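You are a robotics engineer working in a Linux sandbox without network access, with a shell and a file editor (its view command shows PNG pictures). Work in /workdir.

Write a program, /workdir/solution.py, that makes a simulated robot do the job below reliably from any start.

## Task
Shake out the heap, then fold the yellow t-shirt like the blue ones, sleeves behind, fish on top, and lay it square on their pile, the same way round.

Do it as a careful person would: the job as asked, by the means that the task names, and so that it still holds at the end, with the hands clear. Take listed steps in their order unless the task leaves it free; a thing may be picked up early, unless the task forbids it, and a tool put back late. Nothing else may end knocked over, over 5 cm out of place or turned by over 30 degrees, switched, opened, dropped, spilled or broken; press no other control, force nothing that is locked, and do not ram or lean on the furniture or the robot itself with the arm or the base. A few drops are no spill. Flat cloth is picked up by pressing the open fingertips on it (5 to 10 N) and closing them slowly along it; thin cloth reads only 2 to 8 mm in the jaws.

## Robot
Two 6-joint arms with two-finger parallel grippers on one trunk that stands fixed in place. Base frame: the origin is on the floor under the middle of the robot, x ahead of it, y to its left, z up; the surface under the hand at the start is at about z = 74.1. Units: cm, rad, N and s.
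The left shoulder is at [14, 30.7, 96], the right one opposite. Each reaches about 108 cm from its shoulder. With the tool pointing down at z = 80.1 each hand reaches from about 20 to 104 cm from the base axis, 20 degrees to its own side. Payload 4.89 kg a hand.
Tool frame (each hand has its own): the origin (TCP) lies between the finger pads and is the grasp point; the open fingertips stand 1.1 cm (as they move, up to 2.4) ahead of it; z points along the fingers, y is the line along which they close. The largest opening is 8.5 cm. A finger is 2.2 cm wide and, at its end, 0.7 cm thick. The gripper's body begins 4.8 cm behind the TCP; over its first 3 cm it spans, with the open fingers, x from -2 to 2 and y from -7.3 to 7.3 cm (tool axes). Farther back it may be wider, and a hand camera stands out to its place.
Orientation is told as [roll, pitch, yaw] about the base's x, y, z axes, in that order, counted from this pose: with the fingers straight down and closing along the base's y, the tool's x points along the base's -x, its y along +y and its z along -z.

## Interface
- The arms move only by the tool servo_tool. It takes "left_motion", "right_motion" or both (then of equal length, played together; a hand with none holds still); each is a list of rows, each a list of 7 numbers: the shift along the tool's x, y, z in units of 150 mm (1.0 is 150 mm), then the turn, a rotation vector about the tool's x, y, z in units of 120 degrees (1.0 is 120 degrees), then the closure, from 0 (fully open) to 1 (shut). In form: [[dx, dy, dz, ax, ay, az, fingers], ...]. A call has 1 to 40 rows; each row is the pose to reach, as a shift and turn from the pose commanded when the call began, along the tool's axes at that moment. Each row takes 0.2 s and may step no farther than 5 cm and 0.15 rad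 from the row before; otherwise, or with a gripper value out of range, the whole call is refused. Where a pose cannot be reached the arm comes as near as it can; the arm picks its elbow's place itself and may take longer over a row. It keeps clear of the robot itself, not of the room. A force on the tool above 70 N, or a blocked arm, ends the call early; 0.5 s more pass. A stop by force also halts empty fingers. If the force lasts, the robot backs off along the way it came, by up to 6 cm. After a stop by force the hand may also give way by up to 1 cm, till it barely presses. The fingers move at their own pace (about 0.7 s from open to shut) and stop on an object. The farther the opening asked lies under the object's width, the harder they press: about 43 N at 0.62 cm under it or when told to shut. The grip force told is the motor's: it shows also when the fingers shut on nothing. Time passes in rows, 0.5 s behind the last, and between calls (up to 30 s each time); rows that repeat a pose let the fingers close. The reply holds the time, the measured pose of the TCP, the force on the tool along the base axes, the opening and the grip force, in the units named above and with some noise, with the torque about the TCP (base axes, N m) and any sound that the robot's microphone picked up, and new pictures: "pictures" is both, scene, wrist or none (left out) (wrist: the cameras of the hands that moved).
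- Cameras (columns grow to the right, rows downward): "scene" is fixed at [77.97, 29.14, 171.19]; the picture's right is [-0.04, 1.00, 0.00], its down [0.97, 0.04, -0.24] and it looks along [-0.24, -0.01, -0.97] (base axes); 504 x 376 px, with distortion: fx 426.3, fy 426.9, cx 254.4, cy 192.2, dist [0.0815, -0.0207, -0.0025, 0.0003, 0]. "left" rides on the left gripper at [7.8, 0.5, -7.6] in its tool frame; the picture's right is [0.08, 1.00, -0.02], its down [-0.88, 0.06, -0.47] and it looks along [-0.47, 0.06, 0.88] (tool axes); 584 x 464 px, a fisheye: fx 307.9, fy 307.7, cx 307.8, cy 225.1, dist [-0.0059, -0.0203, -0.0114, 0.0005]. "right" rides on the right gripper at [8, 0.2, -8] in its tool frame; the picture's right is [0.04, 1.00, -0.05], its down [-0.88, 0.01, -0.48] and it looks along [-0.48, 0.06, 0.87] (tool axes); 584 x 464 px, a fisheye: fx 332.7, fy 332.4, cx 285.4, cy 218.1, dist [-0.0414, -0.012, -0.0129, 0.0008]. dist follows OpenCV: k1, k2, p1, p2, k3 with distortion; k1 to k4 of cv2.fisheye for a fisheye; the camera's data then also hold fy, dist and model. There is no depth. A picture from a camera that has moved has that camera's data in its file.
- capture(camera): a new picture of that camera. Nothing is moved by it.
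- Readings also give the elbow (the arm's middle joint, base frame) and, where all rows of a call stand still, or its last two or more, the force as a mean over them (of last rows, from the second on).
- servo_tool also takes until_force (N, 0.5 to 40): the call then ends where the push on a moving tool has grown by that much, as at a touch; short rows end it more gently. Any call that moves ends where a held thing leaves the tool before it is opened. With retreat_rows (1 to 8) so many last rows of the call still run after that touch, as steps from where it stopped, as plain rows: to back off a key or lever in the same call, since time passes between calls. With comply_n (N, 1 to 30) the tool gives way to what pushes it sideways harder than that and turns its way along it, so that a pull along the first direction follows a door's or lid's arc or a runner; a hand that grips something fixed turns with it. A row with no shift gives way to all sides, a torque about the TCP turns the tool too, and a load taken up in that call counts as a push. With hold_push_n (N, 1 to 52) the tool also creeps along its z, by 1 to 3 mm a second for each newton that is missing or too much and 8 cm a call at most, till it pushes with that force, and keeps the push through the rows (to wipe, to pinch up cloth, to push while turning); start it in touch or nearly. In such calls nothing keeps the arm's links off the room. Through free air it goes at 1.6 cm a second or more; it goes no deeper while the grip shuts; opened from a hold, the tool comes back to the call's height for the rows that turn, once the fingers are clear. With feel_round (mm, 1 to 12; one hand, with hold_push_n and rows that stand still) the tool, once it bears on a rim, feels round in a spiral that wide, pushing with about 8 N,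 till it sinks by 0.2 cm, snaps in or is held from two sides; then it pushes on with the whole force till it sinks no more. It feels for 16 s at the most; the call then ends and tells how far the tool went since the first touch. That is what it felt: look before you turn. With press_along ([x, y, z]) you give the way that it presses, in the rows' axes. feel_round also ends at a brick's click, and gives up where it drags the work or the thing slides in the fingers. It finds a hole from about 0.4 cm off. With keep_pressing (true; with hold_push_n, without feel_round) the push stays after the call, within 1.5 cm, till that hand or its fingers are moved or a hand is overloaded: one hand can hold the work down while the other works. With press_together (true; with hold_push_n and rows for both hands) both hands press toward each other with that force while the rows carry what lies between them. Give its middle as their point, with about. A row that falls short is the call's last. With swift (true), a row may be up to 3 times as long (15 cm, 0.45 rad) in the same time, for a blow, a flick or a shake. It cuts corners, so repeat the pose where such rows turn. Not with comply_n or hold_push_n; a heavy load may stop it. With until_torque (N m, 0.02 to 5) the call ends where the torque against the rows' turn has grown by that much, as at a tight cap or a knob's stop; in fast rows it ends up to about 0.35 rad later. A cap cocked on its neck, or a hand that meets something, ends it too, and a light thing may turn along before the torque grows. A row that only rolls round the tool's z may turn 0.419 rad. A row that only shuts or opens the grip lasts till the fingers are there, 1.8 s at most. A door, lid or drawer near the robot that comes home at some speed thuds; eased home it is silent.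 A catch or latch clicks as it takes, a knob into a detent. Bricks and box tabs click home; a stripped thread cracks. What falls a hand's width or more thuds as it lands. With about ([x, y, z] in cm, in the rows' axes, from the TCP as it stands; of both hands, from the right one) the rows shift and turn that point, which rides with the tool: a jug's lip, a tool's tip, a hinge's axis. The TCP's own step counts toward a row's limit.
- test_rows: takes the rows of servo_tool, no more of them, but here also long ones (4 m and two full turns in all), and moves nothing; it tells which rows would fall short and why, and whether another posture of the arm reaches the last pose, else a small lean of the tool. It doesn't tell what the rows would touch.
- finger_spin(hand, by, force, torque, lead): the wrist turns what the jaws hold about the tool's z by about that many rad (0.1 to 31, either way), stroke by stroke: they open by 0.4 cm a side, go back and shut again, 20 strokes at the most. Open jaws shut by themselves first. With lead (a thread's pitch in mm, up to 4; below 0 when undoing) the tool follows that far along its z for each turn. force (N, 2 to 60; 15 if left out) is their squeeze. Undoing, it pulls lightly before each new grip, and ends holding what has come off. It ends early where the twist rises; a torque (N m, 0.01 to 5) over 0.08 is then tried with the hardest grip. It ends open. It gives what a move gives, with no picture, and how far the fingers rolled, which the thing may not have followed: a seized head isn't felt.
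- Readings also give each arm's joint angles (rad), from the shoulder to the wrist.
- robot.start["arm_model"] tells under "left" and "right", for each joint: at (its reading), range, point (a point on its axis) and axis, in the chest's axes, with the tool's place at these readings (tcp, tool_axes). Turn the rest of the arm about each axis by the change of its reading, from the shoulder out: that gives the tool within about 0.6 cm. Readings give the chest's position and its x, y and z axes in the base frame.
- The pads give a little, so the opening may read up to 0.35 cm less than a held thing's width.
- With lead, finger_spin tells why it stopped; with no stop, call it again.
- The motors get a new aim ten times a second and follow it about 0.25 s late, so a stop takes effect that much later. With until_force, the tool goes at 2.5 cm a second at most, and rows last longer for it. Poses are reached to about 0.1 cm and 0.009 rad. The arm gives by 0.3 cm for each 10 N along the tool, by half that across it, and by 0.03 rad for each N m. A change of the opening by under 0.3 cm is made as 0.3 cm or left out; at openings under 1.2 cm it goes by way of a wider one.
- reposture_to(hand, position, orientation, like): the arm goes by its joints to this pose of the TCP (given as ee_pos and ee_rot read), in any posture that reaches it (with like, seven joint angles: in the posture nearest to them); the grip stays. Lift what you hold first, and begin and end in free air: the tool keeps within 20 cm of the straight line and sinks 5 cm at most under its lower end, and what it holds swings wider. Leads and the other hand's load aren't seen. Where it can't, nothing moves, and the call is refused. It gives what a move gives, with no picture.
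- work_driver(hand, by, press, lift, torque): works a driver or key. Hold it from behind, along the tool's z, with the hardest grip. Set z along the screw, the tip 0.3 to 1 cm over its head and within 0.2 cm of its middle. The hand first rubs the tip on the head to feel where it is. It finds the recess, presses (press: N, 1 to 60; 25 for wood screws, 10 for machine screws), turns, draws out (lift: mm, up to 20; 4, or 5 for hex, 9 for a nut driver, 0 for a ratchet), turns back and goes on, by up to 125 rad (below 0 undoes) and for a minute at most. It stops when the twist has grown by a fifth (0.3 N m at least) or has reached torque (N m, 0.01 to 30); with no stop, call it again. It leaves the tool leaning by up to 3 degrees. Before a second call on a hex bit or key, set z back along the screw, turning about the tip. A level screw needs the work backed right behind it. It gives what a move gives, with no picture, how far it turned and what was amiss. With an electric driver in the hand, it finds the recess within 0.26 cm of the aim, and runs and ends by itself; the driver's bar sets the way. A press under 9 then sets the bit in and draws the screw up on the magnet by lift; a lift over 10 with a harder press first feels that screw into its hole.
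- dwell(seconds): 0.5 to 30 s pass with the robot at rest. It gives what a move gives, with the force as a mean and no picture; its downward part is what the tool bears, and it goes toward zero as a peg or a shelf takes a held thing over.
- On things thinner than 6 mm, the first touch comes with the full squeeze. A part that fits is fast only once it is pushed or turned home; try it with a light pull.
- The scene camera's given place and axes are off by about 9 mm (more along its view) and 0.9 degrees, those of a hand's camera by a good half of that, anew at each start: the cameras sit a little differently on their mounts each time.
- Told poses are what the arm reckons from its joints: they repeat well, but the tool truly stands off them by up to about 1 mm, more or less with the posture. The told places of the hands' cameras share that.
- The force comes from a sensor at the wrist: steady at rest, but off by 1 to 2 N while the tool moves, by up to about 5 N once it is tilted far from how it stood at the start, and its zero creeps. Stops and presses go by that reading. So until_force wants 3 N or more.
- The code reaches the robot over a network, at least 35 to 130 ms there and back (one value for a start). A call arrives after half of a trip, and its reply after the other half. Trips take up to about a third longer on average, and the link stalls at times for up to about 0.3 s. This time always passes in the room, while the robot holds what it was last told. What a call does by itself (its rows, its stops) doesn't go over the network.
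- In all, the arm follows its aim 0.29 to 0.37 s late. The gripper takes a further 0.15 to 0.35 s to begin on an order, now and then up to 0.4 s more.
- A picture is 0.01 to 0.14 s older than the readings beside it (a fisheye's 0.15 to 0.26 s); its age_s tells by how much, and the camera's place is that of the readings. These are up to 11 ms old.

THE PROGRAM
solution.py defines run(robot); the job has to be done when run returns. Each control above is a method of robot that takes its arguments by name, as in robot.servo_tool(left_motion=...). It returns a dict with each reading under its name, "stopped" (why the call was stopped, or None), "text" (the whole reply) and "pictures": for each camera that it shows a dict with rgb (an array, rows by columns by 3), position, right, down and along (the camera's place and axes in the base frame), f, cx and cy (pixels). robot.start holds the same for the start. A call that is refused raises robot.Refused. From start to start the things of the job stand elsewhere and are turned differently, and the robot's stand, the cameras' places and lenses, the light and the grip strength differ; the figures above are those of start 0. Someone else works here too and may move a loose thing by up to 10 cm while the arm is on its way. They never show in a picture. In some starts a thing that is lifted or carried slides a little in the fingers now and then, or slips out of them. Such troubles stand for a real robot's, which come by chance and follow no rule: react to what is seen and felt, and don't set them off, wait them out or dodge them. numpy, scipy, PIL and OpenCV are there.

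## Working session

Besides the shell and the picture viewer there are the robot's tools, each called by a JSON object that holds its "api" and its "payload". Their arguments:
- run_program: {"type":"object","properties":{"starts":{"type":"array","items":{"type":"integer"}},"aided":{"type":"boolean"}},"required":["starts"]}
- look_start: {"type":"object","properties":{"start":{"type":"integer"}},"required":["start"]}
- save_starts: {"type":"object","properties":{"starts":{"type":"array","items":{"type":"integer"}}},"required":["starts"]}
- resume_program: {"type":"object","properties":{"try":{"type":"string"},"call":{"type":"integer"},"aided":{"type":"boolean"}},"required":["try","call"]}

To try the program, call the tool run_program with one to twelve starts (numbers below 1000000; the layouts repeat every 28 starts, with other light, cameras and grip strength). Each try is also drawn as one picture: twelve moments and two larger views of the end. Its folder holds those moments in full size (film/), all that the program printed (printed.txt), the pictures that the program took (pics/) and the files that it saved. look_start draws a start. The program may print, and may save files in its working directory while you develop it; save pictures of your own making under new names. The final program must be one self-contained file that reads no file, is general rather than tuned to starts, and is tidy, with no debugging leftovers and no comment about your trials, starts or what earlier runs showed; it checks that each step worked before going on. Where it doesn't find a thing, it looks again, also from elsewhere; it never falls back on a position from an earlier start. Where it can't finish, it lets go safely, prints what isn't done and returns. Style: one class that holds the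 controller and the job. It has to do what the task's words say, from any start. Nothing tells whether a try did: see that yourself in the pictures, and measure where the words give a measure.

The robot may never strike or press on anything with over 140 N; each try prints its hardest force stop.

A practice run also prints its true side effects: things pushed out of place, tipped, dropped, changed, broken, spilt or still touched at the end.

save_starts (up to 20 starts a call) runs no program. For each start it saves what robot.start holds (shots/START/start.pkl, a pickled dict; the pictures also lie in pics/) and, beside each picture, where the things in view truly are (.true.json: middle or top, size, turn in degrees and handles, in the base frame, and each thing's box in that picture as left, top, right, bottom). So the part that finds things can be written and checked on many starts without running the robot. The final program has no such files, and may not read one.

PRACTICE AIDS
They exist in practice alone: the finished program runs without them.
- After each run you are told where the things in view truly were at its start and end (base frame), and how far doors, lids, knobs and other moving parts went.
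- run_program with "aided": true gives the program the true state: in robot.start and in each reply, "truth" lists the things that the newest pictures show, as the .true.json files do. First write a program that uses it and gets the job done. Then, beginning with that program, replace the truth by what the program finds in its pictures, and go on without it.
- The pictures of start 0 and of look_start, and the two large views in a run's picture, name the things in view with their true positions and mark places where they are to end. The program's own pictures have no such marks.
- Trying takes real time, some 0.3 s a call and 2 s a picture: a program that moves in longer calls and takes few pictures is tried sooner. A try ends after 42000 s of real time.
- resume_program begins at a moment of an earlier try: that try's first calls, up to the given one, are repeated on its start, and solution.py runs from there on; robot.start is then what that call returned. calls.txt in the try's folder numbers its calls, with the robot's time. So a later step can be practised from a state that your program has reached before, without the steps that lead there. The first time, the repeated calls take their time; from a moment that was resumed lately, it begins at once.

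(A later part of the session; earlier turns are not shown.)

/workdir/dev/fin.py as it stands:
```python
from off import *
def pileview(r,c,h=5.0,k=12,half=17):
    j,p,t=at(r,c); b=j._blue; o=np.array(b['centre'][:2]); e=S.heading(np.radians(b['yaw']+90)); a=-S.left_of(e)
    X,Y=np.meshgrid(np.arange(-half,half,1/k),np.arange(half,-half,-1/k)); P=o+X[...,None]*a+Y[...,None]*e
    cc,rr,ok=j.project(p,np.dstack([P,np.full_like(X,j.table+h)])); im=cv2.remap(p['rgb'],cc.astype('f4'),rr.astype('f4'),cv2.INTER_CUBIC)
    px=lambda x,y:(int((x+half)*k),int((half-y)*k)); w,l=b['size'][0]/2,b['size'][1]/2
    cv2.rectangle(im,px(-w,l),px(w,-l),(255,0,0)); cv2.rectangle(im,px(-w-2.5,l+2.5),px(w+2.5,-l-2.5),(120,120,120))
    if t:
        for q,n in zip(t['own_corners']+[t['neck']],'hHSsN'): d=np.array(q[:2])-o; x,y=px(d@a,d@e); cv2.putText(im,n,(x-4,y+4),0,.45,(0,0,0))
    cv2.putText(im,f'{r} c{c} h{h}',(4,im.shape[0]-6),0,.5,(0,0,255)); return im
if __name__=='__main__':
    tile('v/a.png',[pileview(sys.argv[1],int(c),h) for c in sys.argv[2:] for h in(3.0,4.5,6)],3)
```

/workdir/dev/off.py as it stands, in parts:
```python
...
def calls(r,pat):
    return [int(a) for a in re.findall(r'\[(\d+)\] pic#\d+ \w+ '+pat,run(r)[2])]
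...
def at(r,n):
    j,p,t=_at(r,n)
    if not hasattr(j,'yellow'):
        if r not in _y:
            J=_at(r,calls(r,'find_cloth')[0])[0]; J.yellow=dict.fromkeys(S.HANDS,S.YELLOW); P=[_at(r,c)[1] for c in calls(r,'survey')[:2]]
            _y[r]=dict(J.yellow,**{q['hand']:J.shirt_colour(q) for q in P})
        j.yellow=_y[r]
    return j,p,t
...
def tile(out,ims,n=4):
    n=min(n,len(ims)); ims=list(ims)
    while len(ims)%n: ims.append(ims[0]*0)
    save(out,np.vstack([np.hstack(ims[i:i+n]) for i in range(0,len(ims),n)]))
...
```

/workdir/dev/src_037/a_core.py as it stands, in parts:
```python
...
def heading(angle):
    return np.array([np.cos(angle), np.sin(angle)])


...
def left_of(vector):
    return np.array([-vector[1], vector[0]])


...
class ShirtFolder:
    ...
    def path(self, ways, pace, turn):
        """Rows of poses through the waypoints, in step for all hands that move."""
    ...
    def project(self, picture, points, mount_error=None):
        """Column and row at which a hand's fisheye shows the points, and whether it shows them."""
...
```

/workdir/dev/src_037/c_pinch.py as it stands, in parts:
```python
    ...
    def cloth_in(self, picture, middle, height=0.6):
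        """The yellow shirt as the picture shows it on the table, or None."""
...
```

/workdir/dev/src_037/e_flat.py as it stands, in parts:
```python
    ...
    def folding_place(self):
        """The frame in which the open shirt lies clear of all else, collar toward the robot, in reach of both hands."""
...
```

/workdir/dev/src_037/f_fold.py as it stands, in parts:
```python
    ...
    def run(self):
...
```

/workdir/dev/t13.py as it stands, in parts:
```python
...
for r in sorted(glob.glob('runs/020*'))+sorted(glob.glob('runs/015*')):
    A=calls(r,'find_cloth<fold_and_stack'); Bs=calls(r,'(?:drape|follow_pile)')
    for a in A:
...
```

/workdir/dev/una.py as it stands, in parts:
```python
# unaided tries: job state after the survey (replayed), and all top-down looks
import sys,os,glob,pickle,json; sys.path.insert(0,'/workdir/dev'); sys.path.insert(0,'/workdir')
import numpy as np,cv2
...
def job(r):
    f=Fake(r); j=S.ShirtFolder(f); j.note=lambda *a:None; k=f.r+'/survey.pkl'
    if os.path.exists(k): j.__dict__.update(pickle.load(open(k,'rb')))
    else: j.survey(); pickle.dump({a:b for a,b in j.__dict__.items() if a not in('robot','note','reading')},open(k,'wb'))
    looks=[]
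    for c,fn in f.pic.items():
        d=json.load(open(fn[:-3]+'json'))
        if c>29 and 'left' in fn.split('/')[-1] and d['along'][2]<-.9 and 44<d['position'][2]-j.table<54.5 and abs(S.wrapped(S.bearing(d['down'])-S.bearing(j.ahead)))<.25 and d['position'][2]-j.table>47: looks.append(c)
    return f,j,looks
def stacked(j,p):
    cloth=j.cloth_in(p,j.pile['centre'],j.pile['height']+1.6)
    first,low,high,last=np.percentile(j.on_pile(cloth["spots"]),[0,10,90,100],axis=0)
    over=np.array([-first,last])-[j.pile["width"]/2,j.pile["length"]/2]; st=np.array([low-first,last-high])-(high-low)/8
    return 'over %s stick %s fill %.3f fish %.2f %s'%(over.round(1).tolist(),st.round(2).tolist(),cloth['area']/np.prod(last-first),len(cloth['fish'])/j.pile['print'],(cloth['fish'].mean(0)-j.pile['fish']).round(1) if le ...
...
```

View /workdir/v/a.png

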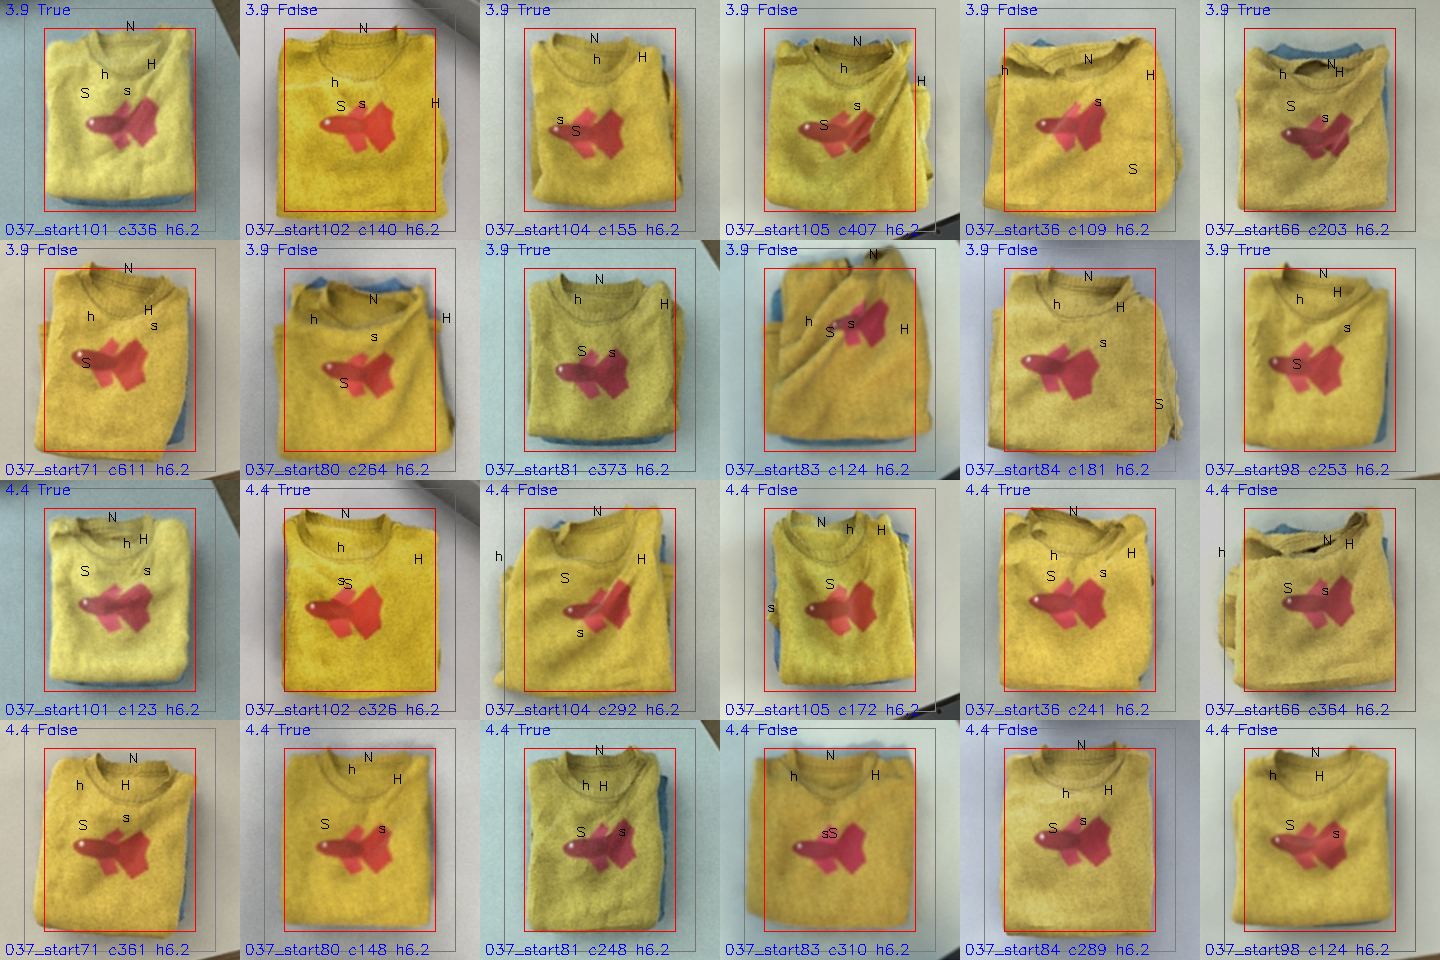

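```bash
cd /workdir && sed -n 474,493p runs/037_start71/log.txt | cut -c1-150; cat > /tmp/k.py <<'EOF'
import sys; sys.path.insert(0,'/workdir/dev')
from fin import *
from una import stacked
ims=[]; N=300
for r,c in(('104',292),('66',364),('83',310),('84',289),('71',361),('98',124)):
    r='037_start'+r; k=[x for x in calls(r,'find_cloth<fold_and') if x<c][-1]; j,p,t=at(r,k); cl=j.cloth_in(p,np.array(p['position'][:2]),1.0); e=S.heading(j.folding_place()[2])
    X,Y=np.meshgrid(np.linspace(-24,24,N),np.linspace(24,-24,N)); P=cl['centre']+X[...,None]*S.left_of(e)+Y[...,None]*e
    cc,rr,ok=j.project(p,np.dstack([P,np.full_like(X,j.table+1)])); im=cv2.remap(p['rgb'],cc.astype('f4'),rr.astype('f4'),cv2.INTER_CUBIC)
    L=run(r)[2]; g=eval(re.search(r'grips (.*)',L[L.index(f'[{k}] pic'):])[1],dict(array=np.array,np=np))
    for h in g.values(): d=h['root']-cl['centre']; cv2.circle(im,(int((d@S.left_of(e)+24)*N/48),int((24-d@e)*N/48)),2,(0,0,255),-1)
    ims.append(np.vstack([im]+[cv2.resize(at(r,x)[1]['rgb'][:400,92:492],(N,N)) for x in [x for x in calls(r,'drape') if x<c][-2:]]))
    for x in [c]+[x for x in calls(r,'find_cloth<judge') if x>c][1:2]: j,p,t=at(r,x); print(r,x,stacked(j,p))
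tile('v/a.png',ims,6)
EOF
python3 /tmp/k.py
```

```text
[390] take_heap<shake_out rows=9 t=836.7 real=6336 | l [59.8, -1.3, 87.9] Fz -0.1 gap 0.0 
[391] take_heap<shake_out rows=2 t=837.8 real=6336 | l [59.9, -1.3, 93.9] Fz -0.4 gap 5.56 
[392] take_heap<shake_out rows=9 t=841.0 real=6346 | l [59.8, -1.4, 86.0] Fz -0.5 gap 0.0 
[393] take_heap<shake_out rows=2 t=842.8 real=6347 | l [59.8, -1.4, 92.5] Fz 0.4 gap 5.56 
[394] take_heap<shake_out rows=9 t=845.9 real=6371 | l [59.8, -1.4, 84.4] Fz -0.2 gap 0.49 
[395] hang_by_two_ends<shake_out rows=23 t=849.2 real=6398 | l [60.4, 1.2, 106.6] Fz -1.6 gap 0.49 | r [56.4, -2.0, 109.2] Fz -4.2 gap 8.6 STOP stoppe
[396] pic#117 right take_lowest<hang_by_two_ends ([[57.9, 12.1, 75.6], [55.3, -4.0, 77.8], [63.3, 1.9, 101.5], [62.0, 2.0, 84.5]], [69.5, -1.9, 100.2]
[397] take_lowest<hang_by_two_ends rows=5 t=850.5 real=6409 | r [54.1, -0.8, 106.5] Fz -5.4 gap 8.51 STOP stopped in row 3 (left hand): the force on t
[398] pic#118 right take_lowest<hang_by_two_ends ([[58.0, 11.1, 73.6], [54.4, -3.7, 77.8], [62.0, 2.7, 99.3], [62.4, 4.4, 82.3]], [67.7, -1.6, 97.7], 
[399] take_lowest<hang_by_two_ends rows=6 t=851.7 real=6419 | r [52.9, 0.8, 105.1] Fz -2.6 gap 8.51 STOP stopped in row 3 (right hand): the force on t
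[400] pic#119 right take_lowest<hang_by_two_ends ([[58.1, 11.5, 73.6], [54.3, -3.3, 77.9], [60.8, 3.5, 98.0], [61.6, 5.4, 81.1]], [66.3, -1.3, 96.3], 
[401] take_lowest<hang_by_two_ends rows=5 t=852.9 real=6430 | r [51.8, 2.2, 103.8] Fz -4.8 gap 8.51 STOP stopped in row 3 (right hand): the force on t
[402] pic#120 right take_lowest<hang_by_two_ends ([[57.9, 13.2, 73.7], [54.2, -3.2, 77.9], [59.7, 4.2, 96.8], [60.6, 5.5, 79.9]], [64.8, -0.9, 95.0], 
[403] take_lowest<hang_by_two_ends rows=4 t=854.5 real=6446 | r [45.5, 6.0, 94.0] Fz 7.5 gap 8.51 
[404] pic#121 right take_lowest<hang_by_two_ends ([[57.6, 14.1, 73.6], [54.0, -3.0, 77.8], [59.2, 4.2, 96.1], [59.7, 5.4, 79.1]], [64.4, -0.5, 94.4], 
[405] take_lowest<hang_by_two_ends rows=3 t=855.9 real=6462 | r [55.5, 1.2, 92.9] Fz 4.2 gap 8.44 
[406] pic#122 right take_lowest<hang_by_two_ends ([[57.3, 14.8, 73.7], [54.0, -3.0, 77.9], [60.5, 4.9, 97.3], [61.0, 8.7, 80.4]], [66.5, 2.2, 96.3], 0
[407] put_down<shake_out rows=12 t=858.4 real=6485 | r [52.6, -20.4, 98.0] Fz -2.2 gap 8.51 STOP stopped in row 6 (left hand): the held thing left the
[408] put_down<shake_out rows=17 t=862.5 real=6491 | l [58.6, 34.6, 86.5] Fz 0.7 gap 0.0 
[409] set_jaws<put_down rows=1 t=864.4 real=6492 | l [58.6, 34.6, 86.5] Fz 1.0 gap 8.51 
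037_start104 292 over [[0.5, 1.2], [4.2, 1.2]] stick [[0.75, 0.28], [1.7, 2.06]] fill 0.817 fish 0.73 [ 1.3 -0.3]
037_start104 305 over [[0.4, 1.2], [4.2, 1.0]] stick [[0.55, 0.29], [1.69, 2.0]] fill 0.827 fish 0.72 [ 1.2 -0.3]
037_start66 364 over [[0.6, 0.2], [3.8, 0.9]] stick [[0.64, 0.51], [1.44, 2.79]] fill 0.797 fish 0.91 [ 1.6 -1.1]
037_start66 377 over [[0.6, 0.2], [3.7, 0.9]] stick [[0.67, 0.52], [1.32, 2.73]] fill 0.801 fish 0.92 [ 1.7 -1. ]
037_start83 310 over [[0.3, -0.3], [2.1, 0.3]] stick [[0.28, 0.43], [0.5, 0.95]] fill 0.919 fish 0.90 [1.5 0.8]
037_start83 323 over [[0.2, -0.3], [2.1, 0.3]] stick [[0.28, 0.44], [0.46, 0.92]] fill 0.925 fish 0.92 [1.6 0.8]
037_start84 289 over [[-0.0, 0.8], [0.8, 1.0]] stick [[0.35, 0.08], [0.35, 0.88]] fill 0.935 fish 0.90 [2.1 0.8]
037_start84 302 over [[0.2, 0.8], [0.6, 1.0]] stick [[0.33, 0.08], [0.13, 0.88]] fill 0.943 fish 0.90 [2.  0.6]
037_start71 361 over [[0.3, 1.1], [1.7, -0.1]] stick [[1.38, 0.67], [0.94, 0.85]] fill 0.845 fish 0.84 [0.9 0.9]
037_start71 374 over [[0.3, 0.9], [1.7, 0.1]] stick [[1.34, 0.51], [0.85, 1.03]] fill 0.849 fish 0.84 [0.8 0.8]
037_start98 124 over [[-0.3, -0.4], [2.2, 1.0]] stick [[0.32, 0.22], [0.81, 0.97]] fill 0.905 fish 0.87 [1.8 1.2]
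037_start98 137 over [[-0.3, -0.4], [2.3, 1.2]] stick [[0.29, 0.25], [0.71, 1.14]] fill 0.901 fish 0.85 [1.8 1.1]
```

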